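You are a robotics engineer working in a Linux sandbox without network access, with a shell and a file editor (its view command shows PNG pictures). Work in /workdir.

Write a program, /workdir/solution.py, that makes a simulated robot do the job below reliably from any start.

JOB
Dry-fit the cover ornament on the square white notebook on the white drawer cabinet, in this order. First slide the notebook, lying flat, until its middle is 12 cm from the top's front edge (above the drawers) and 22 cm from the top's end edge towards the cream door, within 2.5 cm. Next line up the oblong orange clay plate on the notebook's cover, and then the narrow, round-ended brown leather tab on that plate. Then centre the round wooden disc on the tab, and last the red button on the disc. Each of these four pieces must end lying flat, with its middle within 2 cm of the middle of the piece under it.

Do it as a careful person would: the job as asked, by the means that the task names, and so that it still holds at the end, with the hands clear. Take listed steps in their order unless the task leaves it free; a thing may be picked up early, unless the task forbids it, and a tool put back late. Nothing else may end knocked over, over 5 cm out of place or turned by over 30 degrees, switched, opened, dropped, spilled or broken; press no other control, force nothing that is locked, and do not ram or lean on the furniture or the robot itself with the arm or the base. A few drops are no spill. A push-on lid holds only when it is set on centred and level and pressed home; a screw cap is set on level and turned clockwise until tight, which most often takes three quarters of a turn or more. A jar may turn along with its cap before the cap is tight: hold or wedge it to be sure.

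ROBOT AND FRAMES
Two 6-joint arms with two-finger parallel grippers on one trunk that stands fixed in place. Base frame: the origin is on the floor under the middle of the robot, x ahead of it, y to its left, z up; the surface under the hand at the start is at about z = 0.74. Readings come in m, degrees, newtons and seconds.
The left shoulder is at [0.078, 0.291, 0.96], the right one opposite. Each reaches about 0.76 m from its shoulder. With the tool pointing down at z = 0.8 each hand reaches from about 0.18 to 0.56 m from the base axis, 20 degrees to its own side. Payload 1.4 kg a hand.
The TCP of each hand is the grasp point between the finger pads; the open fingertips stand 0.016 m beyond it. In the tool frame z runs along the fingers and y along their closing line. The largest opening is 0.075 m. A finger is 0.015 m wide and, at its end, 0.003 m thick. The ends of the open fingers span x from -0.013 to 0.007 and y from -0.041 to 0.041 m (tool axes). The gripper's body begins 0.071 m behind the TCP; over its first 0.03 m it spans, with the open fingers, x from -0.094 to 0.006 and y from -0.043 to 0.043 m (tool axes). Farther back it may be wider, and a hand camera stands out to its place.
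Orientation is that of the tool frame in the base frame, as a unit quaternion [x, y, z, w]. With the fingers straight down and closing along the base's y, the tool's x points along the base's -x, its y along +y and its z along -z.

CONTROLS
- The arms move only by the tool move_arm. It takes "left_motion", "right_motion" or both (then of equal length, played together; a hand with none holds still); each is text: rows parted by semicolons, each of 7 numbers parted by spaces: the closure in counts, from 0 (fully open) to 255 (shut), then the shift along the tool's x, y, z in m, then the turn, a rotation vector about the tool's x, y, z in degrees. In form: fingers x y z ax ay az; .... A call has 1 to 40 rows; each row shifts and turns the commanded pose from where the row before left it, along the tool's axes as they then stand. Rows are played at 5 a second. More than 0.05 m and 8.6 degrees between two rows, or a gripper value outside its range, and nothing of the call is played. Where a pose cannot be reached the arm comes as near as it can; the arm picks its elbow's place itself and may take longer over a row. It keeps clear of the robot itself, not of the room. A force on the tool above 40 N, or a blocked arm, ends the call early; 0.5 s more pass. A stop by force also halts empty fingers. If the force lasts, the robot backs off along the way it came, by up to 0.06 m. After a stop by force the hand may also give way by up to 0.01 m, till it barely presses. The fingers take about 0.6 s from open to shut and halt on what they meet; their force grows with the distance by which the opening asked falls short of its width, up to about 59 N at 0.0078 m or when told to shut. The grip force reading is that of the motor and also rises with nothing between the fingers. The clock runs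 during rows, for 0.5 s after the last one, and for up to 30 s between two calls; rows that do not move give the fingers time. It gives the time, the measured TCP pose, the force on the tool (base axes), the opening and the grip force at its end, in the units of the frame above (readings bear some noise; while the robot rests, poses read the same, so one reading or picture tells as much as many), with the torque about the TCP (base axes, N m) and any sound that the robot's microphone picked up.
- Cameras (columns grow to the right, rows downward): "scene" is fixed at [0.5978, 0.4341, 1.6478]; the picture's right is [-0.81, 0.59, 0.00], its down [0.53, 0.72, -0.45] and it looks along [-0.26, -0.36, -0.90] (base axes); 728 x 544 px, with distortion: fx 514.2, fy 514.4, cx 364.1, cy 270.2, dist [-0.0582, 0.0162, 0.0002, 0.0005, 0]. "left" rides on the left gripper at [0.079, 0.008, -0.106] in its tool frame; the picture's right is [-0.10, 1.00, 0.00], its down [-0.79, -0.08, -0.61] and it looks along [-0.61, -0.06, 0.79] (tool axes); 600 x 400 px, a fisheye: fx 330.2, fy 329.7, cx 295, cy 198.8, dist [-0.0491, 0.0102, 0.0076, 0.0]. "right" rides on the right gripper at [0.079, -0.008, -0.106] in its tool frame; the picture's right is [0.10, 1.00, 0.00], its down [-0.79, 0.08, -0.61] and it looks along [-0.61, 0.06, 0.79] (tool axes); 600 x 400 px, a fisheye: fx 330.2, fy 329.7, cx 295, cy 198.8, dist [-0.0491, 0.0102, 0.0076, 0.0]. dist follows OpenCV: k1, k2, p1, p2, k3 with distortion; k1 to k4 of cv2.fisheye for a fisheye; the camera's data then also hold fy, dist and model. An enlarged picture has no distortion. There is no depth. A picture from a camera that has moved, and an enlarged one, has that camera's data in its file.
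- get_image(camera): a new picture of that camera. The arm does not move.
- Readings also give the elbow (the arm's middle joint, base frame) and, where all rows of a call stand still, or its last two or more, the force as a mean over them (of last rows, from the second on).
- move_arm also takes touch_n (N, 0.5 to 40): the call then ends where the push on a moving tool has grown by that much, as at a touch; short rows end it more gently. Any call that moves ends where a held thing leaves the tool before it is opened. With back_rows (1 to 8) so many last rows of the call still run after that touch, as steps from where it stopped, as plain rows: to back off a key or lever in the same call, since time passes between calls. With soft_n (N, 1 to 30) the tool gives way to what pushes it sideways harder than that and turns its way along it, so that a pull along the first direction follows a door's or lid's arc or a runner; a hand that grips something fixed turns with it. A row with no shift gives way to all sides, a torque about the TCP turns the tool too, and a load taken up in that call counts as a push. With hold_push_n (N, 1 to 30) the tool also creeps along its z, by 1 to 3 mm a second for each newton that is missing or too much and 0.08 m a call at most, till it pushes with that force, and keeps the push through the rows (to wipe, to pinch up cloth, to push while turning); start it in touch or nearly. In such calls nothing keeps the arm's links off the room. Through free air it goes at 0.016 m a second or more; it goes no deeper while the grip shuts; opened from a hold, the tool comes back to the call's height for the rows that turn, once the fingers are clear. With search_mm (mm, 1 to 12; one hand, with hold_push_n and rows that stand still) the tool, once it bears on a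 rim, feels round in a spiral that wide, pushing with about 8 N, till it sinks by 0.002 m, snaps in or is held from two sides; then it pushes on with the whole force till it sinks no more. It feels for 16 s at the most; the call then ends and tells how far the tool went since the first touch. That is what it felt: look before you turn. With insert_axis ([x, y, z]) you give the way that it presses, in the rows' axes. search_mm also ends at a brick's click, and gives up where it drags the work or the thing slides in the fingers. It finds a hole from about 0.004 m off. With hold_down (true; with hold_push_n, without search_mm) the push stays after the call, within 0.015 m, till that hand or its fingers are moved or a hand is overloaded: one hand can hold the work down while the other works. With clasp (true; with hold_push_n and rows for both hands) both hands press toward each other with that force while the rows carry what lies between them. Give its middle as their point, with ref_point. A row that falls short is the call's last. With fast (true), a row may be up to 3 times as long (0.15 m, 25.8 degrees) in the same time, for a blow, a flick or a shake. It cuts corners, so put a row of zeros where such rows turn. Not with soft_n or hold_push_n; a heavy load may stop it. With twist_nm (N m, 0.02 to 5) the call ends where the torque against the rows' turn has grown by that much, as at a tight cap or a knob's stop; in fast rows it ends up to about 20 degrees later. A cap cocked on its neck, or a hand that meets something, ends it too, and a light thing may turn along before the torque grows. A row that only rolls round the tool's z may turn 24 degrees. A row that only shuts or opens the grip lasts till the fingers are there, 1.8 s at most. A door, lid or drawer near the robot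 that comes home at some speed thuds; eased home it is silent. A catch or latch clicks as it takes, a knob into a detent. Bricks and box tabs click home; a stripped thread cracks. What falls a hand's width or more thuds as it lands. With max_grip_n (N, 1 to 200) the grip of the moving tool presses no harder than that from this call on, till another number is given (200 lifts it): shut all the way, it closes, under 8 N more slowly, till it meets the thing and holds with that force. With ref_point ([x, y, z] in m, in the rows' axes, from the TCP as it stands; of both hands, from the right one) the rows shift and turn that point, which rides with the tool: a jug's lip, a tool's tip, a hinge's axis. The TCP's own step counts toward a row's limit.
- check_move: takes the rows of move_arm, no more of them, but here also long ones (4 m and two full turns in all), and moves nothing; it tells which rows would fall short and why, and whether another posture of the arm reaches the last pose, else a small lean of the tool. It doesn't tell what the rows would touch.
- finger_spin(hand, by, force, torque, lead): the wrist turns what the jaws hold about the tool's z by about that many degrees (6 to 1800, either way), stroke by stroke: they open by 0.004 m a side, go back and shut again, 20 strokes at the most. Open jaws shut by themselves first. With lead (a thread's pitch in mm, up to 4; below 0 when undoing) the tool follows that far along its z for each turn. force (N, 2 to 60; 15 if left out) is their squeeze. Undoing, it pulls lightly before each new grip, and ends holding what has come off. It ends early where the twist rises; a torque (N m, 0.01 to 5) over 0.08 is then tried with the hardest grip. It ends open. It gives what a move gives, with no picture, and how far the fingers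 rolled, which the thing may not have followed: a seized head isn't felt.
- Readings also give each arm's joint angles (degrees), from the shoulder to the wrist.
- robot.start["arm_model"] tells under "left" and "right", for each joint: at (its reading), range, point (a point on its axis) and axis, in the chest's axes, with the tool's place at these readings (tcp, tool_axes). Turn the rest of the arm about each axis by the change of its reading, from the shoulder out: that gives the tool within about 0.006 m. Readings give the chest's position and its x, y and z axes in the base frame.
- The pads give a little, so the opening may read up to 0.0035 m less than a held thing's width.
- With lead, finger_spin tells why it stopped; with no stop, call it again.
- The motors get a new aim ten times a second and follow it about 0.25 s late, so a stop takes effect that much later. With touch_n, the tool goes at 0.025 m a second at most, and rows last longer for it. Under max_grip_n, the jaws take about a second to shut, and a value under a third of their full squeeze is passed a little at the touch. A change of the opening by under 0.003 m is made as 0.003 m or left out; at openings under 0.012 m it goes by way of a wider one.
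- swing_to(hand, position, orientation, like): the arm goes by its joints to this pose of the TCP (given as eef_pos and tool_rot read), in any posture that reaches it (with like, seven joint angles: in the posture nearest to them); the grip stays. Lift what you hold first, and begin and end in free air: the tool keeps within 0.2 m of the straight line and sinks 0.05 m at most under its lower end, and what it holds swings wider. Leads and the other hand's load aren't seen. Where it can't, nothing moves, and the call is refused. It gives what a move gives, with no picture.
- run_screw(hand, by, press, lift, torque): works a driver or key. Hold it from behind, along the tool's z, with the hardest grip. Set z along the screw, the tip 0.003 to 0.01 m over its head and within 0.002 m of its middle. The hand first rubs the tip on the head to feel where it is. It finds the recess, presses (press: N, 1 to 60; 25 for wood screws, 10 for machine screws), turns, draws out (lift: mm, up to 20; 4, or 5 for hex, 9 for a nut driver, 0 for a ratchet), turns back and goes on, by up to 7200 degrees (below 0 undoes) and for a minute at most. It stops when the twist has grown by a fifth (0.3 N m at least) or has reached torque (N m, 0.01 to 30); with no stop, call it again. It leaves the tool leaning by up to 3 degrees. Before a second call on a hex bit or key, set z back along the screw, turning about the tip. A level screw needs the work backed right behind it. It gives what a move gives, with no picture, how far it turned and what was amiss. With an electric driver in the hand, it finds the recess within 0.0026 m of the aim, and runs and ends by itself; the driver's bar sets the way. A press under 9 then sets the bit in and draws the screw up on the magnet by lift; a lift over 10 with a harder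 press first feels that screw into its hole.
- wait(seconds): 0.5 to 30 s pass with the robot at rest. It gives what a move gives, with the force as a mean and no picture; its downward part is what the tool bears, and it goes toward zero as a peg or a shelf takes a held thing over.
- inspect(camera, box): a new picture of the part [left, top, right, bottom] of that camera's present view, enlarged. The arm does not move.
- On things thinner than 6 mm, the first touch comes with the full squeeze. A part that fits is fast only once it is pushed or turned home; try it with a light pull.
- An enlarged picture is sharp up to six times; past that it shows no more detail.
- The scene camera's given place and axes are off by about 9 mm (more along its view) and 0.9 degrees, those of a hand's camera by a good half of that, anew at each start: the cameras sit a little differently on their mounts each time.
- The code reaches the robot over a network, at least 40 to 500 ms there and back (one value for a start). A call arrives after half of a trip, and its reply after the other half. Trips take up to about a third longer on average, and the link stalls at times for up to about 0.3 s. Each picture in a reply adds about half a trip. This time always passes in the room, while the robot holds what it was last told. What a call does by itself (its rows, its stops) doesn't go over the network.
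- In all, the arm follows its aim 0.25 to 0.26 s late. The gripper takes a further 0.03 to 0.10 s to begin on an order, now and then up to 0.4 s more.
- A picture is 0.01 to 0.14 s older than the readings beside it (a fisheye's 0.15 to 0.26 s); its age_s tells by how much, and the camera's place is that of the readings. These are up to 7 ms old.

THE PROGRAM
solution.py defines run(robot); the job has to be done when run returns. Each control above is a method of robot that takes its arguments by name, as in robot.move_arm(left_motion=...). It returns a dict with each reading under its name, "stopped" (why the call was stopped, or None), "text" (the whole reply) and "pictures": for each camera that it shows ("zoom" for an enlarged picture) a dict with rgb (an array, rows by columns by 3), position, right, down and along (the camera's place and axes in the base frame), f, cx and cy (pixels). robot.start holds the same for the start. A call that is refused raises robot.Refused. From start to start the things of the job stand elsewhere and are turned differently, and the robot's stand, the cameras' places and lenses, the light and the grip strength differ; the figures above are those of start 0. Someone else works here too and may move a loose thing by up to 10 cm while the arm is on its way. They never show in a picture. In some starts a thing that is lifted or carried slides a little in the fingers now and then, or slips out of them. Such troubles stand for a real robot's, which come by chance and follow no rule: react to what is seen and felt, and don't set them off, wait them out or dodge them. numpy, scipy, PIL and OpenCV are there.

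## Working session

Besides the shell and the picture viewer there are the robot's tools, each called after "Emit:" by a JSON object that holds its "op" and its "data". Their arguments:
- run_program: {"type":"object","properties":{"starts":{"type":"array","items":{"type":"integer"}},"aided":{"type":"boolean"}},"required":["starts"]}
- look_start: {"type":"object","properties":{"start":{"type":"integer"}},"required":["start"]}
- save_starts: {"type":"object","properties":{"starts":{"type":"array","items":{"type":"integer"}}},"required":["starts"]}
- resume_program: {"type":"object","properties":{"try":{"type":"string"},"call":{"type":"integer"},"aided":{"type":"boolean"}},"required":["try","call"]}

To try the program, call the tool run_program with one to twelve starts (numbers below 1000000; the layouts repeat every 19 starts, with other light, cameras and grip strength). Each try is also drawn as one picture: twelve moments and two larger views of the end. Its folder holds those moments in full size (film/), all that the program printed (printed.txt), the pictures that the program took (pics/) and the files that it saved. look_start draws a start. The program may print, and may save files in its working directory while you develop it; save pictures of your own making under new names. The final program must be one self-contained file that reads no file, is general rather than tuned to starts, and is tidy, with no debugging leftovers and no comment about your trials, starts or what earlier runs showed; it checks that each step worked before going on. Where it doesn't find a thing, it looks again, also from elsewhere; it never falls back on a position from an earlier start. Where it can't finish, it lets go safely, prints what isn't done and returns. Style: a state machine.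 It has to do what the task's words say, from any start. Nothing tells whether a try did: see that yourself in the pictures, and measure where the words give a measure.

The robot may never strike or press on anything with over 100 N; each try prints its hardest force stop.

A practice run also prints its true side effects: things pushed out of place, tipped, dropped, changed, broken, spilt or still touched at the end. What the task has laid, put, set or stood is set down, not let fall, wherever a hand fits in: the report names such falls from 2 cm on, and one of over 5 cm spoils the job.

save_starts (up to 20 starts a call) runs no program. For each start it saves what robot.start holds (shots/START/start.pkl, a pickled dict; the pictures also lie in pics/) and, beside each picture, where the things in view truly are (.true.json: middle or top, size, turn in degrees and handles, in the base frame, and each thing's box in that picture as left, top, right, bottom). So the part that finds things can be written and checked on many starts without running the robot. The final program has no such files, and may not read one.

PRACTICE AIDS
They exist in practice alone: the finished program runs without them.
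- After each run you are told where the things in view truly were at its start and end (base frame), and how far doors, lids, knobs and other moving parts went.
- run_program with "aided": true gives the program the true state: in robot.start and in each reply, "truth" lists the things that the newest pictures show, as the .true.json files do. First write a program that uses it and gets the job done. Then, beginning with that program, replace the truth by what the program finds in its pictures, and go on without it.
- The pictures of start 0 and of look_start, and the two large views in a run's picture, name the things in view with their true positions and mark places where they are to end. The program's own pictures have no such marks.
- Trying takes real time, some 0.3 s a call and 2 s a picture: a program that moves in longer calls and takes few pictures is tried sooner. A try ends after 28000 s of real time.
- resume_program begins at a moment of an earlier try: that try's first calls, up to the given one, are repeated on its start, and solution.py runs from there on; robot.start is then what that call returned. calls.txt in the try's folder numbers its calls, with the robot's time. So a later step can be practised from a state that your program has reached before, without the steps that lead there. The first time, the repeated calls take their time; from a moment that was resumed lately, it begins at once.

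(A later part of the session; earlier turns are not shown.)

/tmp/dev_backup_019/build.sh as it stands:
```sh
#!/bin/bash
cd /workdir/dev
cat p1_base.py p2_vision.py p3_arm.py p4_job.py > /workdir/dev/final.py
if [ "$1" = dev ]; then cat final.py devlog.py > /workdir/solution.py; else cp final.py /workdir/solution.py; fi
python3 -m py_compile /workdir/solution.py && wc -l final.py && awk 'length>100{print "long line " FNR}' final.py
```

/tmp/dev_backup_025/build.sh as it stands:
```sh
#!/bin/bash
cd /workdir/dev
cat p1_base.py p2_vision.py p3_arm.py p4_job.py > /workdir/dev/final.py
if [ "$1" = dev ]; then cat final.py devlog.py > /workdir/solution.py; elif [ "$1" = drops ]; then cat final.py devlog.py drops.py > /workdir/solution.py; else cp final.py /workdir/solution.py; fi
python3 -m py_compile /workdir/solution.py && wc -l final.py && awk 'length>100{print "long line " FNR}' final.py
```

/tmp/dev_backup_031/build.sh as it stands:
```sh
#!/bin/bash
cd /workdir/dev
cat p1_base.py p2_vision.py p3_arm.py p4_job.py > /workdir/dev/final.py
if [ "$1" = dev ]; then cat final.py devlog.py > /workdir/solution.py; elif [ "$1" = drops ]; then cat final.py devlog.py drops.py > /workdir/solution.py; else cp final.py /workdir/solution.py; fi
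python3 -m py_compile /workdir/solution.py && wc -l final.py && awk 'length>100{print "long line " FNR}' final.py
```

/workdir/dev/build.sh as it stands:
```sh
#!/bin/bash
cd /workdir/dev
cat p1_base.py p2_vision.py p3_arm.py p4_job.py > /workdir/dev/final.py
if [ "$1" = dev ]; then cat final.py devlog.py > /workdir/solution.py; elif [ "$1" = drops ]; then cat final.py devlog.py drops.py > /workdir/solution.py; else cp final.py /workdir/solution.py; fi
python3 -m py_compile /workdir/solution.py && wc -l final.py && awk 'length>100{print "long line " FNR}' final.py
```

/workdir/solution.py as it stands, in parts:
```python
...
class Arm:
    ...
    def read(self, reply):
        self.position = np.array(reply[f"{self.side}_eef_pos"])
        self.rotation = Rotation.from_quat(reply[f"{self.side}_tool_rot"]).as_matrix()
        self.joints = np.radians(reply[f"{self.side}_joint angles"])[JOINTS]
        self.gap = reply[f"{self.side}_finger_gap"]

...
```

Emit:
{"op": "run_program", "data": {"starts": [37,40,41,42,43,44]}}

```text
start 37: the program ran to its end; ended at 613 s after 353 calls; force stops 0; side effects: none; picture: runs/031_start37/film.png
truly, at the start (base frame, m): notebook middle [0.526, 0.051, 0.75], turned 1.0 degrees; side cabinet top top [0.562, -0.2, 0.74], turned -90.0 degrees; polymer clay slab middle [0.413, -0.222, 0.744], turned 180.0 degrees; stiff leather tab middle [0.392, -0.295, 0.741], turned 180.0 degrees; wooden magnet blank middle [0.525, -0.216, 0.744], turned -145.0 degrees; coat button middle [0.4, 0.114, 0.742], turned 171.0 degrees; typewriter z key middle [0.439, -0.373, 0.766], slid to -0.0 (shut 0.0, open 0.003); typewriter a key middle [0.458, -0.367, 0.772], slid to -0.0 (shut 0.0, open 0.003); typewriter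 x key middle [0.435, -0.385, 0.766], slid to -0.0 (shut 0.0, open 0.003); typewriter s key middle [0.453, -0.379, 0.772], slid to -0.0 (shut 0.0, open 0.003); typewriter q key middle [0.473, -0.367, 0.778], slid to -0.0 (shut 0.0, open 0.003); typewriter space bar middle [0.413, -0.404, 0.762], slid to -0.0 (shut 0.0, open 0.003); typewriter c key middle [0.43, -0.397, 0.766], slid to -0.0 (shut 0.0, open 0.003); typewriter w key middle [0.469, -0.378, 0.778], slid to -0.0 (shut 0.0, open 0.003); typewriter d key middle [0.448, -0.391, 0.772], slid to -0.0 (shut 0.0, open 0.003); typewriter e key middle [0.464, -0.39, 0.778], slid to -0.0 (shut 0.0, open 0.003)
truly, at the end (base frame, m): notebook middle [0.468, -0.041, 0.75], turned 3.0 degrees; side cabinet top top [0.562, -0.2, 0.74], turned -90.0 degrees; polymer clay slab middle [0.468, -0.04, 0.764], turned -177.0 degrees; stiff leather tab middle [0.467, -0.04, 0.769], turned -175.0 degrees; wooden magnet blank middle [0.469, -0.038, 0.774], turned -140.0 degrees; coat button middle [0.467, -0.038, 0.781], turned 161.0 degrees; typewriter space bar middle [0.413, -0.404, 0.762], slid to -0.0 (shut 0.0, open 0.003); typewriter z key middle [0.439, -0.373, 0.766], slid to -0.0 (shut 0.0, open 0.003); typewriter x key middle [0.435, -0.385, 0.766], slid to -0.0 (shut 0.0, open 0.003); typewriter c key middle [0.43, -0.397, 0.766], slid to -0.0 (shut 0.0, open 0.003); typewriter v key middle [0.425, -0.409, 0.766], slid to -0.0 (shut 0.0, open 0.003); typewriter b key middle [0.42, -0.421, 0.766], slid to -0.0 (shut 0.0, open 0.003); typewriter s key middle [0.453, -0.379, 0.772], slid to -0.0 (shut 0.0, open 0.003); typewriter a key middle [0.458, -0.367, 0.772], slid to -0.0 (shut 0.0, open 0.003); typewriter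 d key middle [0.448, -0.391, 0.772], slid to -0.0 (shut 0.0, open 0.003); typewriter f key middle [0.443, -0.403, 0.772], slid to -0.0 (shut 0.0, open 0.003)
truly, parts that move: typewriter z key slides from 0 (shut) to 3 (open) mm: -0 at the start, -0 to -0 on the way, -0 at the end; typewriter a key slides from 0 (shut) to 3 (open) mm: -0 at the start, -0 to -0 on the way, -0 at the end; typewriter x key slides from 0 (shut) to 3 (open) mm: -0 at the start, -0 to -0 on the way, -0 at the end; typewriter s key slides from 0 (shut) to 3 (open) mm: -0 at the start, -0 to -0 on the way, -0 at the end; typewriter q key slides from 0 (shut) to 3 (open) mm: -0 at the start, -0 to -0 on the way, -0 at the end; typewriter space bar slides from 0 (shut) to 3 (open) mm: -0 at the start, -0 to -0 on the way, -0 at the end; typewriter c key slides from 0 (shut) to 3 (open) mm: -0 at the start, -0 to -0 on the way, -0 at the end; typewriter w key slides from 0 (shut) to 3 (open) mm: -0 at the start, -0 to -0 on the way, -0 at the end
stopped: stopped in row 15 (right hand): the held thing left the tool; the commanded pose
Done: the notebook is in its place, with plate, tab, disc and button stacked on it.
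sur sli:not app:pla pla app:tab sli:tab app:tab pla app:dis pla app:but app:but pla fin | calls 353 looks 51

start 40: the program ran to its end; ended at 493 s after 274 calls; force stops 0; side effects: none; picture: runs/031_start40/film.png
truly, at the start (base frame, m): notebook middle [0.53, 0.09, 0.75], turned 180.0 degrees; side cabinet top top [0.512, -0.15, 0.74], turned -90.0 degrees; polymer clay slab middle [0.477, -0.212, 0.744], turned 180.0 degrees; stiff leather tab middle [0.398, -0.221, 0.741], turned 180.0 degrees; wooden magnet blank middle [0.578, -0.243, 0.744], turned 177.0 degrees; coat button middle [0.34, 0.189, 0.742], turned -107.0 degrees; typewriter a key middle [0.408, -0.317, 0.772], slid to -0.0 (shut 0.0, open 0.003); typewriter q key middle [0.423, -0.317, 0.778], slid to -0.0 (shut 0.0, open 0.003); typewriter z key middle [0.389, -0.323, 0.766], slid to -0.0 (shut 0.0, open 0.003); typewriter s key middle [0.403, -0.329, 0.772], slid to -0.0 (shut 0.0, open 0.003); typewriter w key middle [0.419, -0.328, 0.778], slid to -0.0 (shut 0.0, open 0.003); typewriter x key middle [0.385, -0.335, 0.766], slid to -0.0 (shut 0.0, open 0.003); typewriter d key middle [0.398, -0.341, 0.772], slid to -0.0 (shut 0.0, open 0.003); typewriter e key middle [0.414, -0.34, 0.778], slid to -0.0 (shut 0.0, open 0.003); typewriter c key middle [0.38, -0.347, 0.766], slid to -0.0 (shut 0.0, open 0.003); typewriter f key middle [0.393, -0.353, 0.772], slid to -0.0 (shut 0.0, open 0.003)
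truly, at the end (base frame, m): notebook middle [0.416, 0.009, 0.75], turned 176.0 degrees; side cabinet top top [0.512, -0.15, 0.74], turned -90.0 degrees; polymer clay slab middle [0.412, 0.009, 0.764], turned 177.0 degrees; stiff leather tab middle [0.411, 0.01, 0.769], turned 176.0 degrees; wooden magnet blank middle [0.414, 0.011, 0.774], turned -172.0 degrees; coat button middle [0.414, 0.012, 0.781], turned -116.0 degrees; typewriter space bar middle [0.363, -0.354, 0.762], slid to -0.0 (shut 0.0, open 0.003); typewriter c key middle [0.38, -0.347, 0.766], slid to -0.0 (shut 0.0, open 0.003); typewriter v key middle [0.375, -0.359, 0.766], slid to -0.0 (shut 0.0, open 0.003); typewriter x key middle [0.385, -0.335, 0.766], slid to -0.0 (shut 0.0, open 0.003); typewriter b key middle [0.37, -0.371, 0.766], slid to -0.0 (shut 0.0, open 0.003); typewriter z key middle [0.389, -0.323, 0.766], slid to -0.0 (shut 0.0, open 0.003); typewriter f key middle [0.393, -0.353, 0.772], slid to -0.0 (shut 0.0, open 0.003); typewriter g key middle [0.388, -0.364, 0.772], slid to -0.0 (shut 0.0, open 0.003); typewriter n key middle [0.365, -0.383, 0.766], slid to -0.0 (shut 0.0, open 0.003); typewriter d key middle [0.398, -0.341, 0.772], slid to -0.0 (shut 0.0, open 0.003)
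truly, parts that move: typewriter a key slides from 0 (shut) to 3 (open) mm: -0 at the start, -0 to -0 on the way, -0 at the end; typewriter q key slides from 0 (shut) to 3 (open) mm: -0 at the start, -0 to -0 on the way, -0 at the end; typewriter z key slides from 0 (shut) to 3 (open) mm: -0 at the start, -0 to -0 on the way, -0 at the end; typewriter s key slides from 0 (shut) to 3 (open) mm: -0 at the start, -0 to -0 on the way, -0 at the end; typewriter w key slides from 0 (shut) to 3 (open) mm: -0 at the start, -0 to -0 on the way, -0 at the end; typewriter x key slides from 0 (shut) to 3 (open) mm: -0 at the start, -0 to -0 on the way, -0 at the end; typewriter d key slides from 0 (shut) to 3 (open) mm: -0 at the start, -0 to -0 on the way, -0 at the end; typewriter e key slides from 0 (shut) to 3 (open) mm: -0 at the start, -0 to -0 on the way, -0 at the end
Done: the notebook is in its place, with plate, tab, disc and button stacked on it.
sur sli:not sli:not app:pla pla app:tab pla app:dis pla app:but pla fin | calls 274 looks 36

start 41: the program ran to its end; ended at 483 s after 284 calls; force stops 0; side effects: none; picture: runs/031_start41/film.png
truly, at the start (base frame, m): notebook middle [0.53, 0.14, 0.75], turned 180.0 degrees; side cabinet top top [0.512, -0.1, 0.74], turned -90.0 degrees; polymer clay slab middle [0.476, -0.181, 0.744], turned 180.0 degrees; stiff leather tab middle [0.381, -0.184, 0.741], turned 180.0 degrees; wooden magnet blank middle [0.546, -0.053, 0.744], turned 137.0 degrees; coat button middle [0.337, 0.235, 0.742], turned 146.0 degrees; typewriter a key middle [0.408, -0.267, 0.772], slid to -0.0 (shut 0.0, open 0.003); typewriter q key middle [0.423, -0.267, 0.778], slid to -0.0 (shut 0.0, open 0.003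); typewriter z key middle [0.389, -0.273, 0.766], slid to -0.0 (shut 0.0, open 0.003); typewriter s key middle [0.403, -0.279, 0.772], slid to -0.0 (shut 0.0, open 0.003); typewriter w key middle [0.419, -0.278, 0.778], slid to -0.0 (shut 0.0, open 0.003); typewriter x key middle [0.385, -0.285, 0.766], slid to -0.0 (shut 0.0, open 0.003); typewriter d key middle [0.398, -0.291, 0.772], slid to -0.0 (shut 0.0, open 0.003); typewriter e key middle [0.414, -0.29, 0.778], slid to -0.0 (shut 0.0, open 0.003); typewriter c key middle [0.38, -0.297, 0.766], slid to -0.0 (shut 0.0, open 0.003); typewriter r key middle [0.409, -0.302, 0.778], slid to -0.0 (shut 0.0, open 0.003)
truly, at the end (base frame, m): notebook middle [0.409, 0.053, 0.75], turned 178.0 degrees; side cabinet top top [0.512, -0.1, 0.74], turned -90.0 degrees; polymer clay slab middle [0.407, 0.054, 0.764], turned 177.0 degrees; stiff leather tab middle [0.403, 0.052, 0.769], turned 177.0 degrees; wooden magnet blank middle [0.407, 0.054, 0.774], turned 138.0 degrees; coat button middle [0.406, 0.053, 0.781], turned 141.0 degrees; typewriter m key middle [0.361, -0.345, 0.766], slid to -0.0 (shut 0.0, open 0.003); typewriter n key middle [0.365, -0.333, 0.766], slid to -0.0 (shut 0.0, open 0.003); typewriter space bar middle [0.363, -0.304, 0.762], slid to -0.0 (shut 0.0, open 0.003); typewriter b key middle [0.37, -0.321, 0.766], slid to -0.0 (shut 0.0, open 0.003); typewriter k key middle [0.374, -0.35, 0.772], slid to -0.0 (shut 0.0, open 0.003); typewriter j key middle [0.379, -0.338, 0.772], slid to -0.0 (shut 0.0, open 0.003); typewriter l key middle [0.369, -0.362, 0.772], slid to -0.0 (shut 0.0, open 0.003); typewriter v key middle [0.375, -0.309, 0.766], slid to -0.0 (shut 0.0, open 0.003); typewriter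 h key middle [0.384, -0.326, 0.772], slid to -0.0 (shut 0.0, open 0.003); typewriter g key middle [0.388, -0.314, 0.772], slid to -0.0 (shut 0.0, open 0.003)
truly, parts that move: typewriter a key slides from 0 (shut) to 3 (open) mm: -0 at the start, -0 to -0 on the way, -0 at the end; typewriter q key slides from 0 (shut) to 3 (open) mm: -0 at the start, -0 to -0 on the way, -0 at the end; typewriter z key slides from 0 (shut) to 3 (open) mm: -0 at the start, -0 to -0 on the way, -0 at the end; typewriter s key slides from 0 (shut) to 3 (open) mm: -0 at the start, -0 to -0 on the way, -0 at the end; typewriter w key slides from 0 (shut) to 3 (open) mm: -0 at the start, -0 to -0 on the way, -0 at the end; typewriter x key slides from 0 (shut) to 3 (open) mm: -0 at the start, -0 to -0 on the way, -0 at the end; typewriter d key slides from 0 (shut) to 3 (open) mm: -0 at the start, -0 to -0 on the way, -0 at the end; typewriter e key slides from 0 (shut) to 3 (open) mm: -0 at the start, -0 to -0 on the way, -0 at the end
Done: the notebook is in its place, with plate, tab, disc and button stacked on it.
sur sli:not sli:not app:pla pla app:tab pla app:dis pla app:but pla fin | calls 284 looks 40

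start 42: the program ran to its end; ended at 480 s after 265 calls; force stops 0; side effects: none; picture: runs/031_start42/film.png
truly, at the start (base frame, m): notebook middle [0.53, 0.14, 0.75], turned 180.0 degrees; side cabinet top top [0.512, -0.1, 0.74], turned -90.0 degrees; polymer clay slab middle [0.475, -0.174, 0.744], turned 180.0 degrees; stiff leather tab middle [0.481, -0.117, 0.741], turned 180.0 degrees; wooden magnet blank middle [0.536, -0.056, 0.744], turned -81.0 degrees; coat button middle [0.35, 0.184, 0.742], turned 4.0 degrees; typewriter q key middle [0.423, -0.267, 0.778], slid to -0.0 (shut 0.0, open 0.003); typewriter a key middle [0.408, -0.267, 0.772], slid to -0.0 (shut 0.0, open 0.003); typewriter w key middle [0.419, -0.278, 0.778], slid to -0.0 (shut 0.0, open 0.003); typewriter z key middle [0.389, -0.273, 0.766], slid to -0.0 (shut 0.0, open 0.003); typewriter s key middle [0.403, -0.279, 0.772], slid to -0.0 (shut 0.0, open 0.003); typewriter e key middle [0.414, -0.29, 0.778], slid to -0.0 (shut 0.0, open 0.003); typewriter x key middle [0.385, -0.285, 0.766], slid to -0.0 (shut 0.0, open 0.003); typewriter d key middle [0.398, -0.291, 0.772], slid to -0.0 (shut 0.0, open 0.003); typewriter r key middle [0.409, -0.302, 0.778], slid to -0.0 (shut 0.0, open 0.003); typewriter c key middle [0.38, -0.297, 0.766], slid to -0.0 (shut 0.0, open 0.003)
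truly, at the end (base frame, m): notebook middle [0.415, 0.056, 0.75], turned 176.0 degrees; side cabinet top top [0.512, -0.1, 0.74], turned -90.0 degrees; polymer clay slab middle [0.411, 0.055, 0.764], turned 177.0 degrees; stiff leather tab middle [0.418, 0.054, 0.769], turned 179.0 degrees; wooden magnet blank middle [0.417, 0.055, 0.774], turned -81.0 degrees; coat button middle [0.415, 0.056, 0.781], turned -1.0 degrees; typewriter m key middle [0.361, -0.345, 0.766], slid to -0.0 (shut 0.0, open 0.003); typewriter n key middle [0.365, -0.333, 0.766], slid to -0.0 (shut 0.0, open 0.003); typewriter k key middle [0.374, -0.35, 0.772], slid to -0.0 (shut 0.0, open 0.003); typewriter l key middle [0.369, -0.362, 0.772], slid to -0.0 (shut 0.0, open 0.003); typewriter j key middle [0.379, -0.338, 0.772], slid to -0.0 (shut 0.0, open 0.003); typewriter b key middle [0.37, -0.321, 0.766], slid to -0.0 (shut 0.0, open 0.003); typewriter space bar middle [0.363, -0.304, 0.762], slid to -0.0 (shut 0.0, open 0.003); typewriter h key middle [0.384, -0.326, 0.772], slid to -0.0 (shut 0.0, open 0.003); typewriter o key middle [0.385, -0.361, 0.778], slid to -0.0 (shut 0.0, open 0.003); typewriter i key middle [0.39, -0.35, 0.778], slid to -0.0 (shut 0.0, open 0.003)
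truly, parts that move: typewriter q key slides from 0 (shut) to 3 (open) mm: -0 at the start, -0 to -0 on the way, -0 at the end; typewriter a key slides from 0 (shut) to 3 (open) mm: -0 at the start, -0 to -0 on the way, -0 at the end; typewriter w key slides from 0 (shut) to 3 (open) mm: -0 at the start, -0 to -0 on the way, -0 at the end; typewriter z key slides from 0 (shut) to 3 (open) mm: -0 at the start, -0 to -0 on the way, -0 at the end; typewriter s key slides from 0 (shut) to 3 (open) mm: -0 at the start, -0 to -0 on the way, -0 at the end; typewriter e key slides from 0 (shut) to 3 (open) mm: -0 at the start, -0 to -0 on the way, -0 at the end; typewriter x key slides from 0 (shut) to 3 (open) mm: -0 at the start, -0 to -0 on the way, -0 at the end; typewriter d key slides from 0 (shut) to 3 (open) mm: -0 at the start, -0 to -0 on the way, -0 at the end
Done: the notebook is in its place, with plate, tab, disc and button stacked on it.
sur sli:not sli:not app:pla pla app:tab pla app:dis pla app:but pla fin | calls 265 looks 36

start 43: the program ran to its end; ended at 555 s after 313 calls; force stops 0; side effects: none; picture: runs/031_start43/film.png
truly, at the start (base frame, m): notebook middle [0.53, 0.14, 0.75], turned 180.0 degrees; side cabinet top top [0.512, -0.1, 0.74], turned -90.0 degrees; polymer clay slab middle [0.434, -0.088, 0.744], turned 180.0 degrees; stiff leather tab middle [0.352, -0.186, 0.741], turned 180.0 degrees; wooden magnet blank middle [0.584, -0.149, 0.744], turned 29.0 degrees; coat button middle [0.452, 0.264, 0.742], turned 41.0 degrees; typewriter q key middle [0.423, -0.267, 0.778], slid to -0.0 (shut 0.0, open 0.003); typewriter a key middle [0.408, -0.267, 0.772], slid to -0.0 (shut 0.0, open 0.003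); typewriter w key middle [0.419, -0.278, 0.778], slid to -0.0 (shut 0.0, open 0.003); typewriter z key middle [0.389, -0.273, 0.766], slid to -0.0 (shut 0.0, open 0.003); typewriter s key middle [0.403, -0.279, 0.772], slid to -0.0 (shut 0.0, open 0.003); typewriter e key middle [0.414, -0.29, 0.778], slid to -0.0 (shut 0.0, open 0.003); typewriter x key middle [0.385, -0.285, 0.766], slid to -0.0 (shut 0.0, open 0.003); typewriter d key middle [0.398, -0.291, 0.772], slid to -0.0 (shut 0.0, open 0.003); typewriter r key middle [0.409, -0.302, 0.778], slid to -0.0 (shut 0.0, open 0.003); typewriter c key middle [0.38, -0.297, 0.766], slid to -0.0 (shut 0.0, open 0.003)
truly, at the end (base frame, m): notebook middle [0.411, 0.057, 0.75], turned 177.0 degrees; side cabinet top top [0.512, -0.1, 0.74], turned -90.0 degrees; polymer clay slab middle [0.408, 0.056, 0.764], turned 177.0 degrees; stiff leather tab middle [0.413, 0.053, 0.769], turned 180.0 degrees; wooden magnet blank middle [0.415, 0.057, 0.774], turned 30.0 degrees; coat button middle [0.412, 0.058, 0.781], turned 64.0 degrees; typewriter space bar middle [0.363, -0.304, 0.762], slid to -0.0 (shut 0.0, open 0.003); typewriter n key middle [0.365, -0.333, 0.766], slid to -0.0 (shut 0.0, open 0.003); typewriter m key middle [0.361, -0.345, 0.766], slid to -0.0 (shut 0.0, open 0.003); typewriter b key middle [0.37, -0.321, 0.766], slid to -0.0 (shut 0.0, open 0.003); typewriter j key middle [0.379, -0.338, 0.772], slid to -0.0 (shut 0.0, open 0.003); typewriter v key middle [0.375, -0.309, 0.766], slid to -0.0 (shut 0.0, open 0.003); typewriter k key middle [0.374, -0.35, 0.772], slid to -0.0 (shut 0.0, open 0.003); typewriter h key middle [0.384, -0.326, 0.772], slid to -0.0 (shut 0.0, open 0.003); typewriter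 l key middle [0.369, -0.362, 0.772], slid to -0.0 (shut 0.0, open 0.003); typewriter g key middle [0.388, -0.314, 0.772], slid to -0.0 (shut 0.0, open 0.003)
truly, parts that move: typewriter q key slides from 0 (shut) to 3 (open) mm: -0 at the start, -0 to -0 on the way, -0 at the end; typewriter a key slides from 0 (shut) to 3 (open) mm: -0 at the start, -0 to -0 on the way, -0 at the end; typewriter w key slides from 0 (shut) to 3 (open) mm: -0 at the start, -0 to -0 on the way, -0 at the end; typewriter z key slides from 0 (shut) to 3 (open) mm: -0 at the start, -0 to -0 on the way, -0 at the end; typewriter s key slides from 0 (shut) to 3 (open) mm: -0 at the start, -0 to -0 on the way, -0 at the end; typewriter e key slides from 0 (shut) to 3 (open) mm: -0 at the start, -0 to -0 on the way, -0 at the end; typewriter x key slides from 0 (shut) to 3 (open) mm: -0 at the start, -0 to -0 on the way, -0 at the end; typewriter d key slides from 0 (shut) to 3 (open) mm: -0 at the start, -0 to -0 on the way, -0 at the end
Done: the notebook is in its place, with plate, tab, disc and button stacked on it.
sur sli:not sli:not app:pla app:pla pla app:tab pla app:dis pla app:but pla fin | calls 313 looks 44

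start 44: the program ran to its end; ended at 497 s after 289 calls; force stops 0; side effects: none; picture: runs/031_start44/film.png
truly, at the start (base frame, m): notebook middle [0.58, 0.09, 0.75], turned 180.0 degrees; side cabinet top top [0.562, -0.15, 0.74], turned -90.0 degrees; polymer clay slab middle [0.448, -0.111, 0.744], turned 180.0 degrees; stiff leather tab middle [0.498, -0.218, 0.741], turned 180.0 degrees; wooden magnet blank middle [0.597, -0.18, 0.744], turned -102.0 degrees; coat button middle [0.377, 0.142, 0.742], turned 159.0 degrees; typewriter z key middle [0.439, -0.323, 0.766], slid to -0.0 (shut 0.0, open 0.003); typewriter a key middle [0.458, -0.317, 0.772], slid to -0.0 (shut 0.0, open 0.003); typewriter x key middle [0.435, -0.335, 0.766], slid to -0.0 (shut 0.0, open 0.003); typewriter s key middle [0.453, -0.329, 0.772], slid to -0.0 (shut 0.0, open 0.003); typewriter space bar middle [0.413, -0.354, 0.762], slid to -0.0 (shut 0.0, open 0.003); typewriter q key middle [0.473, -0.317, 0.778], slid to -0.0 (shut 0.0, open 0.003); typewriter c key middle [0.43, -0.347, 0.766], slid to -0.0 (shut 0.0, open 0.003); typewriter d key middle [0.448, -0.341, 0.772], slid to -0.0 (shut 0.0, open 0.003); typewriter w key middle [0.469, -0.328, 0.778], slid to -0.0 (shut 0.0, open 0.003); typewriter v key middle [0.425, -0.359, 0.766], slid to -0.0 (shut 0.0, open 0.003)
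truly, at the end (base frame, m): notebook middle [0.46, 0.005, 0.75], turned -178.0 degrees; side cabinet top top [0.562, -0.15, 0.74], turned -90.0 degrees; polymer clay slab middle [0.456, 0.005, 0.764], turned -177.0 degrees; stiff leather tab middle [0.457, 0.005, 0.769], turned -176.0 degrees; wooden magnet blank middle [0.458, 0.006, 0.774], turned -95.0 degrees; coat button middle [0.458, 0.006, 0.781], turned 152.0 degrees; typewriter space bar middle [0.413, -0.354, 0.762], slid to -0.0 (shut 0.0, open 0.003); typewriter n key middle [0.415, -0.383, 0.766], slid to -0.0 (shut 0.0, open 0.003); typewriter b key middle [0.42, -0.371, 0.766], slid to -0.0 (shut 0.0, open 0.003); typewriter m key middle [0.411, -0.395, 0.766], slid to -0.0 (shut 0.0, open 0.003); typewriter v key middle [0.425, -0.359, 0.766], slid to -0.0 (shut 0.0, open 0.003); typewriter c key middle [0.43, -0.347, 0.766], slid to -0.0 (shut 0.0, open 0.003); typewriter x key middle [0.435, -0.335, 0.766], slid to -0.0 (shut 0.0, open 0.003); typewriter j key middle [0.429, -0.388, 0.772], slid to -0.0 (shut 0.0, open 0.003); typewriter h key middle [0.434, -0.376, 0.772], slid to -0.0 (shut 0.0, open 0.003); typewriter k key middle [0.424, -0.4, 0.772], slid to -0.0 (shut 0.0, open 0.003)
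truly, parts that move: typewriter z key slides from 0 (shut) to 3 (open) mm: -0 at the start, -0 to -0 on the way, -0 at the end; typewriter a key slides from 0 (shut) to 3 (open) mm: -0 at the start, -0 to -0 on the way, -0 at the end; typewriter x key slides from 0 (shut) to 3 (open) mm: -0 at the start, -0 to -0 on the way, -0 at the end; typewriter s key slides from 0 (shut) to 3 (open) mm: -0 at the start, -0 to -0 on the way, -0 at the end; typewriter space bar slides from 0 (shut) to 3 (open) mm: -0 at the start, -0 to -0 on the way, -0 at the end; typewriter q key slides from 0 (shut) to 3 (open) mm: -0 at the start, -0 to -0 on the way, -0 at the end; typewriter c key slides from 0 (shut) to 3 (open) mm: -0 at the start, -0 to -0 on the way, -0 at the end; typewriter d key slides from 0 (shut) to 3 (open) mm: -0 at the start, -0 to -0 on the way, -0 at the end
Done: the notebook is in its place, with plate, tab, disc and button stacked on it.
sur sli:not sli:not app:pla pla app:tab pla app:dis pla app:but pla fin | calls 289 looks 40
```

```bash
cd /workdir/runs && grep -E "STATE|STOPPED|TEXT|LEANING|LOOK" 031_start37/dev.txt | sed -n 38,100p | cut -c1-200; echo; grep -E "STATE|STOPPED|TEXT|LEANING|LOOK" 031_start43/dev.txt | sed -n 20,45p | cut -c1-200; cat 031_start37/printed.txt
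```

```text
STATE choose tab spot None right tilt 5 yaw 0->3 gap 46 off [-0.  0.] 
STATE approach tab spot None right tilt 5 yaw 0->4 gap 46 off [-0.  0.] 
  LOOK 21 call 126 right 0.3s not68[466,-38,3d] pla66[466,-37,3d] tab52[392,-293,0d] | drop [] missed [] off [-0.2  3.7 -2. ] [-1.5  3.7  2.2] 
  LOOK 22 call 130 right 0.2s not67[466,-38,3d] pla59[466,-37,3d] tab52[392,-293,0d] | drop [] missed [] off [-0.3  3.3 -1.9] [-1.4  3.8  2.2] 
STATE grasp tab spot None right tilt 5 yaw 0->4 gap 46 off [-0.  0.] 
STATE carry tab spot None right tilt 5 yaw 0->4 gap 46 off [-0.  0.] 
   STOPPED stopped in row 15 (right hand): the held thing left the tool; the commanded pose is now the measured one
  LOOK 23 call 143 right 0.3s not59[466,-38,3d] pla70[466,-38,4d] dis60[523,-213] | drop [] missed [] off [-0.6 -6.2 -4. ] [-3.1  3.8  2.2] hold [-0.4  0.   0.3] 0
STATE check tab spot None right tilt 5 yaw 0->4 gap 46 off [-0.  0.] 
  LOOK 24 call 149 right 0.3s not86[466,-38,3d] pla51[466,-37,3d] tab47[471,-140,-2d] dis30[523,-212] but36[397,118] | drop [] missed [] off [-0.7 -5.  -4.4] [-3.5  3.2  2. ] 
STATE choose tab spot None right tilt 5 yaw 0->4 gap 46 off [-0.  0.] 
STATE inspect tab spot [ 446.7 -163.9] right tilt 0 yaw 20->20 gap 8 off [0. 0.] 
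  LOOK 25 call 152 right 0.4s not77*[466,-42,3d] pla42[465,-37,4d] tab44[470,-140,-2d] dis44[522,-212] but36[396,117] cor44[343,182,0d] | drop [] missed [] off [-1.3 -1.7 -3.1] [-3.   2.8  2.2] 
STATE choose tab spot [ 446.7 -163.9] right tilt 0 yaw 20->20 gap 8 off [0. 0.] 
STATE slide tab spot [ 438.  -172.1] right tilt 0 yaw 20->20 gap 8 off [0. 0.] 
STATE check tab spot [ 438.  -172.1] right tilt 0 yaw 20->20 gap 8 off [0. 0.] 
  LOOK 26 call 174 right 0.7s not75[465,-42,3d] pla24[466,-37,4d] tab54[441,-168,-2d] dis27[522,-212] but36[396,117] | drop [] missed [] off [-1.3 -1.7 -2.5] [-2.9  3.   2. ] 
STATE choose tab spot [ 438.  -172.1] right tilt 0 yaw 20->20 gap 8 off [0. 0.] 
STATE inspect tab spot None right tilt 5 yaw -2->4 gap 46 off [0. 0.] 
  LOOK 27 call 177 right 0.3s not69[465,-41,3d] pla62[465,-38,4d] tab54[441,-169,-2d] dis54[522,-212] but24[396,117] | drop [] missed [] off [-1.3 -4.5 -4.5] [-3.   3.2  1.9] 
STATE choose tab spot None right tilt 5 yaw -2->4 gap 46 off [0. 0.] 
STATE approach tab spot None right tilt 5 yaw -2->4 gap 46 off [0. 0.] 
  LOOK 28 call 184 right 0.3s not57[464,-42,3d] pla70[465,-37,4d] tab52[440,-169,-2d] dis21[521,-213] | drop [] missed [] off [-3.2 -3.4 -3. ] [-3.1  3.2  1.7] 
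STATE grasp tab spot None right tilt 5 yaw -2->4 gap 46 off [0. 0.] 
STATE carry tab spot None right tilt 5 yaw -2->4 gap 46 off [0. 0.] 
  LOOK 29 call 196 right 0.2s pla70[465,-37,4d] dis60[521,-213] | drop ['notebook'] missed [] off [-1.6 -7.6 -3.4] [-2.8  3.7  2.1] hold [ 1.3  0.3 -0.5] -0
  LOOK 30 call 200 right 0.3s not53[464,-40,4d] pla49[465,-39,4d] dis60[521,-213] but36[395,116] | drop [] missed [] off [ -1.7 -10.4  -4.7] [-3.9  3.   1.9] hold [ 1.3  0.2 -0.5] -0
  LOOK 31 call 206 right 0.7s not63[464,-40,3d] pla32[465,-39,4d] dis60[521,-213] but36[395,116] | drop [] missed [] off [-2.4 -9.9 -5.1] [-4.   2.9  2.1] hold [ 1.9  0.8 -0.8] -0
STATE place tab spot None right tilt 5 yaw -2->4 gap 46 off [0. 0.] 
STATE check tab spot None right tilt 5 yaw -2->4 gap 46 off [0. 0.] 
  LOOK 32 call 220 right 0.3s not84[464,-40,3d] pla52[465,-39,4d] tab53[463,-39,4d] dis60[521,-213] but36[396,116] | drop [] missed [] off [ -1.3 -10.6  -5.8] [-3.8  2.8  2. ] 
STATE choose tab spot None right tilt 5 yaw -2->4 gap 46 off [0. 0.] 
STATE inspect disc spot None right tilt 5 yaw 30->33 gap 65 off [-0.  0.] 
  LOOK 33 call 225 right 0.4s dis60[521,-213] but23[396,116] | drop ['tab', 'notebook', 'corner'] missed [] off [-2.5  1.2 -7. ] [-1.7  3.1  2.2] 
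STATE choose disc spot None right tilt 5 yaw 30->33 gap 65 off [-0.  0.] 
STATE approach disc spot None right tilt 5 yaw 30->33 gap 65 off [-0.  0.] 
  LOOK 34 call 233 right 0.2s not47[464,-40,4d] tab48[463,-39,3d] dis60[521,-213] | drop [] missed [] off [-2.7  0.1 -4.6] [-2.1  3.3  1.8] 
STATE grasp disc spot None right tilt 5 yaw 30->33 gap 65 off [-0.  0.] 
STATE carry disc spot None right tilt 5 yaw 30->33 gap 65 off [-0.  0.] 
  LOOK 35 call 247 right 0.3s not49[465,-40,4d] tab50[463,-38,3d] but36[395,116] cor24[343,181,0d] | drop ['plate'] missed [] off [-3.7 -5.3 -6.2] [-3.1  3.   1.8] hold [ 0.2  0.  -2.8] 0
  LOOK 36 call 251 right 0.6s not72[465,-39,3d] tab20[463,-38,3d] but36[396,116] cor33[343,181,0d] | drop [] missed [] off [-2.2 -9.5 -5.1] [-4.1  2.5  1.7] hold [-0.5 -0.2 -1.8] 0
  LOOK 37 call 255 right 0.6s not68[465,-39,3d] tab20[463,-38,3d] but36[396,116] cor33[343,181,0d] | drop [] missed [] off [ -1.9 -10.1  -5.3] [-4.2  2.4  1.7] hold [-0.1 -0.5 -2.6] 0
STATE place disc spot None right tilt 5 yaw 30->33 gap 65 off [-0.  0.] 
STATE check disc spot None right tilt 5 yaw 30->33 gap 65 off [-0.  0.] 
  LOOK 38 call 272 right 0.3s not92[464,-40,3d] pla31[464,-39,4d] tab25[463,-40,3d] dis59[465,-37] but36[396,116] cor41[342,181,0d] | drop [] missed [] off [-1.8 -8.5 -5.5] [-3.8  2.4  1.9] 
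STATE choose disc spot None right tilt 5 yaw 30->33 gap 65 off [-0.  0.] 
STATE inspect button spot None right tilt 15 yaw 45->33 gap 43 off [-0.  0.] 
  LOOK 39 call 277 right 0.3s not68[464,-40,3d] pla22[465,-39,3d] but36[396,116] | drop ['disc', 'tab'] missed [] off [  1.9 -14.3  -7.5] [-5.   1.2  1.5] 
STATE choose button spot None right tilt 15 yaw 45->33 gap 43 off [-0.  0.] 
STATE approach button spot None right tilt 15 yaw 45->33 gap 43 off [-0.  0.] 
  LOOK 40 call 284 right 0.5s not35[464,-40,3d] | drop [] missed ['button'] off [  0.4 -14.2  -8.5] [-4.8  1.4  1.6] 
STATE check button spot None right tilt 15 yaw 45->33 gap 43 off [-0.  0.] 
  LOOK 41 call 291 right 0.6s not56[464,-40,3d] pla26[464,-39,3d] dis59[464,-37] but30*[489,133] | drop [] missed ['tab'] off [  2.7 -15.3 -10. ] [-4.8  0.9  1.6] 
STATE choose button spot None right tilt 15 yaw 45->33 gap 43 off [-0.  0.] 
STATE inspect button spot None left tilt 25 yaw -30->-40 gap 43 off [0. 0.] 
  LOOK 42 call 297 left 0.3s not78[464,-40,3d] pla29[464,-40,3d] tab22[462,-39,3d] dis59[464,-37] but36[488,132] | drop [] missed [] off [-7.5 -0.3  5.7] [-2.1 -2.4  1.8] 
STATE choose button spot None left tilt 25 yaw -30->-40 gap 43 off [0. 0.] 
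STATE approach button spot None left tilt 25 yaw -30->-40 gap 43 off [0. 0.] 
  LOOK 43 call 302 left 0.2s not73[464,-39,3d] pla27[464,-41,3d] tab25[462,-38,3d] dis60[464,-37] but36[489,132] | drop [] missed [] off [-6.9  2.1  5. ] [-2.  -2.1  1.7] 
  LOOK 44 call 307 left 0.2s not65[464,-39,3d] pla28[464,-41,3d] tab25[462,-38,3d] dis60[464,-37] but36[489,132] | drop [] missed [] off [-6.9  1.7  4.8] [-2.  -2.1  1.7] 
STATE grasp button spot None left tilt 25 yaw -30->-40 gap 43 off [0. 0.] 
STATE carry button spot None left tilt 25 yaw -30->-40 gap 43 off [0. 0.] 
  LOOK 45 call 318 left 0.2s not75[464,-39,3d] tab24[462,-38,4d] dis59[464,-36] | drop [] missed [] off [-6.7  1.5  2.5] [-2.  -2.1  1.6] hold [ 5.3  0.3 -1.6] 0

  LOOK 8 call 71 left 0.3s not82[414,45,-4d] pla39[434,-100,-1d] dis60[584,-164] cor40[303,269,-1d] | drop [] missed [] off [ 4.4 -1.  -3.7] [0.6 3.7 2.3] 
  LOOK 9 call 74 left 1.3s not95[414,46,-5d] tab33[351,-195,-2d] dis58[583,-165] but36[460,251] cor26[305,270,-1d] | drop [] missed [] off [ 2.5 -5.4 -3.1] [0.9 3.8 2.2] 
STATE choose notebook spot [416.3  47.3] left tilt 0 yaw -30->-30 gap 40 off [ 0. -0.] 
STATE inspect plate spot None right tilt 10 yaw -2->-5 gap 63 off [0. 0.] 
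  LOOK 10 call 79 right 0.4s not97[412,49,-4d] pla70[433,-97,-1d] tab32[350,-194,-1d] dis41[583,-160] but36[456,254] | drop [] missed [] off [ -2.  -12.3  -0.2] [ 2.1  2.6 -2.8] 
STATE choose plate spot None right tilt 10 yaw -2->-5 gap 63 off [0. 0.] 
STATE approach plate spot None right tilt 15 yaw -1->-4 gap 63 off [0. 0.] 
  LOOK 11 call 84 right 1.0s not54[410,49,-4d] pla65*[463,-182,-8d] tab18[350,-194,-0d] dis21[583,-158] | drop [] missed [] off [ -1.6 -15.2  -2.7] [ 2.4  2.4 -2.1] 
STATE choose plate spot None right tilt 15 yaw -1->-4 gap 63 off [0. 0.] 
STATE inspect plate spot None right tilt 15 yaw -8->-4 gap 63 off [0. 0.] 
  LOOK 12 call 91 right 0.3s not62[409,49,-3d] pla70[463,-181,-7d] tab21[351,-194,-0d] dis59[582,-157] | drop [] missed [] off [ -2.9 -10.4  -1.7] [ 3.   2.  -1.2] 
STATE choose plate spot None right tilt 15 yaw -8->-4 gap 63 off [0. 0.] 
STATE approach plate spot None right tilt 15 yaw -7->-3 gap 63 off [0. 0.] 
  LOOK 13 call 96 right 0.3s pla70[462,-181,-7d] dis52[581,-157] | drop [] missed [] off [ -2.2 -11.3  -1.6] [ 2.8  2.  -1.1] 
  LOOK 14 call 100 right 0.3s pla70[462,-181,-7d] dis52[581,-157] | drop [] missed [] off [ -2.5 -11.6  -1.2] [ 2.8  2.  -1.2] 
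STATE grasp plate spot None right tilt 15 yaw -7->-3 gap 63 off [0. 0.] 
STATE carry plate spot None right tilt 15 yaw -7->-3 gap 63 off [0. 0.] 
  LOOK 15 call 111 right 0.7s tab54[349,-193,-0d] but36[451,256] | drop ['notebook'] missed [] off [ -0.9 -17.3  -4.9] [ 1.7  2.9 -1.9] hold [1.7 0.4 1.5] 0
  LOOK 16 call 115 right 0.4s not56[408,49,-3d] dis59[580,-158] but36[450,256] | drop [] missed [] off [  0.3 -17.7  -5.9] [ 1.3  3.3 -1.9] hold [1.7 0.2 1.7] 0
  LOOK 17 call 119 right 0.3s not68[408,49,-3d] dis59[580,-157] but36[450,256] | drop [] missed [] off [  0.4 -18.4  -5.8] [ 1.3  3.3 -1.9] hold [1.2 0.8 2.6] -0
STATE place plate spot None right tilt 15 yaw -7->-3 gap 63 off [0. 0.] 
STATE check plate spot None right tilt 15 yaw -7->-3 gap 63 off [0. 0.] 
  LOOK 18 call 134 right 0.3s not98[410,50,-3d] pla69[407,49,-3d] tab54[351,-192,-0d] dis54[581,-156] but36[452,258] | drop [] missed [] off [  0.4 -16.2  -6.3] [ 1.3  3.2 -1.7] 
STATE choose plate spot None right tilt 15 yaw -7->-3 gap 63 off [0. 0.] 
STATE inspect tab spot None right tilt 15 yaw -0->-3 gap 46 off [0. 0.] 
  LOOK 19 call 139 right 0.3s pla69[407,49,-3d] tab54[352,-193,0d] dis59[582,-156] but36[451,259] | drop ['notebook'] missed [] off [-1.3 -9.4 -3.7] [ 2.8  2.1 -0.9] 
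stopped: stopped in row 15 (right hand): the held thing left the tool; the commanded pose
Done: the notebook is in its place, with plate, tab, disc and button stacked on it.
sur sli:not app:pla pla app:tab sli:tab app:tab pla app:dis pla app:but app:but pla fin | calls 353 looks 51
```

View /workdir/runs/031_start37/film.png

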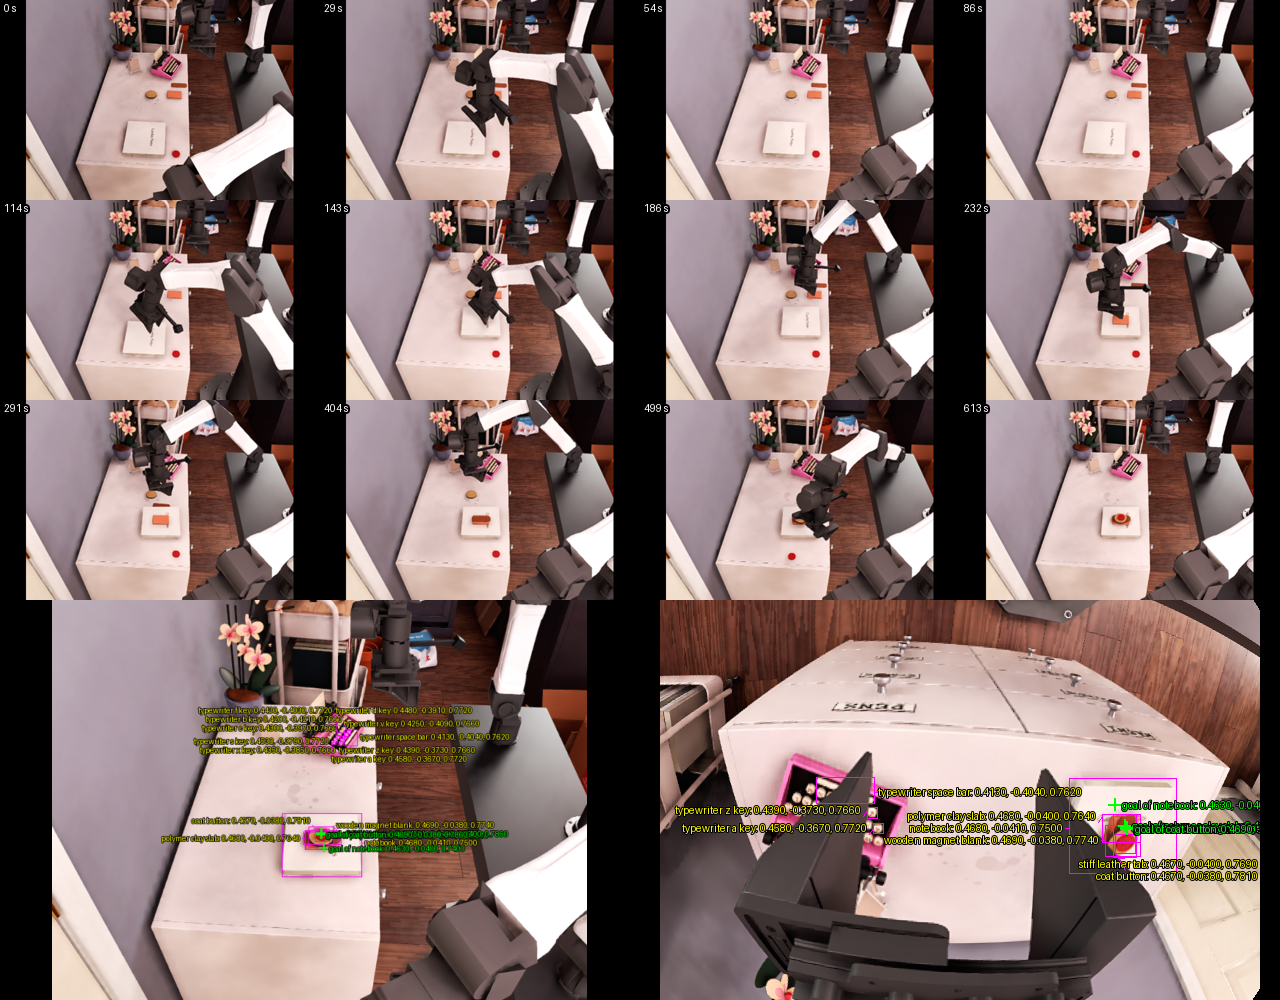

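```bash
cd /workdir/dev && ./build.sh && cd /workdir && grep -nE "open\(|pickle|truth|aided|import |print\(|TODO|debug|trial|start [0-9]|sleep" solution.py; python3 -m pyflakes solution.py 2>/dev/null; python3 - <<'EOF'
import ast,re,collections
src=open('/workdir/solution.py').read(); t=ast.parse(src)
words=collections.Counter(re.findall(r'[A-Za-z_]\w*',src))
for n in ast.walk(t):
    if isinstance(n,ast.FunctionDef) and words[n.name]<2: print('once:',n.name)
for n in t.body:
    if isinstance(n,ast.Assign):
        for x in ast.walk(n.targets[0]):
            if isinstance(x,ast.Name) and words[x.id]<2: print('unused const',x.id)
EOF
grep -n "^# ---" -A1 solution.py | grep -v -- "---" ; sed -n 148,158p solution.py; md5sum solution.py
```

```text
1527 final.py
8:from collections import Counter, namedtuple
9:from enum import Enum, auto
10:from itertools import product
12:import cv2
13:import numpy as np
14:from scipy.spatial.transform import Rotation
611:                trials = state[index] + 1e-5 * np.eye(11, 10, -1)
612:                error, *moved = (view.misfit(name, found, x[:4], x[4:]) for x in trials)
997:                print(f"Refused: {refusal}")
1168:        print("Done: the notebook is in its place, with plate, tab, disc and button stacked on it.")
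1175:        print(f"Not done: {', '.join(undone)} not in place."
once: __getitem__
once: choose
once: approach
once: grasp
once: missed
once: carry
once: check
once: finish
once: give_up
54-# Geometry
56-def rot(vector):
--
154-# Seeing
156-CELL = 0.002  # grid of the coarse search
--
657-# Moving
659-JOINTS = [0, 1, 3, 4, 5, 6]  # the third joint reading is fixed on these arms
--
928-# The job
930-# Where to look from: the hand, its fingertips' place, and its yaw and tilt in degrees.
def grid_round(middle, half, step):
    xs, ys = (step * np.arange(-round(h / step), round(h / step) + 1) for h in half)
    return middle + np.stack(np.meshgrid(xs, ys, indexing="ij"), axis=-1)


# ---------------------------------------------------------------------------------------------
# Seeing
# ---------------------------------------------------------------------------------------------
CELL = 0.002  # grid of the coarse search
DIRECTIONS = 16
SEARCH_MIDDLE, SEARCH_HALF = np.array([0.50, -0.08]), np.array([0.27, 0.46])
ed93eac0524571c2654658e61723b1f7  solution.py
```

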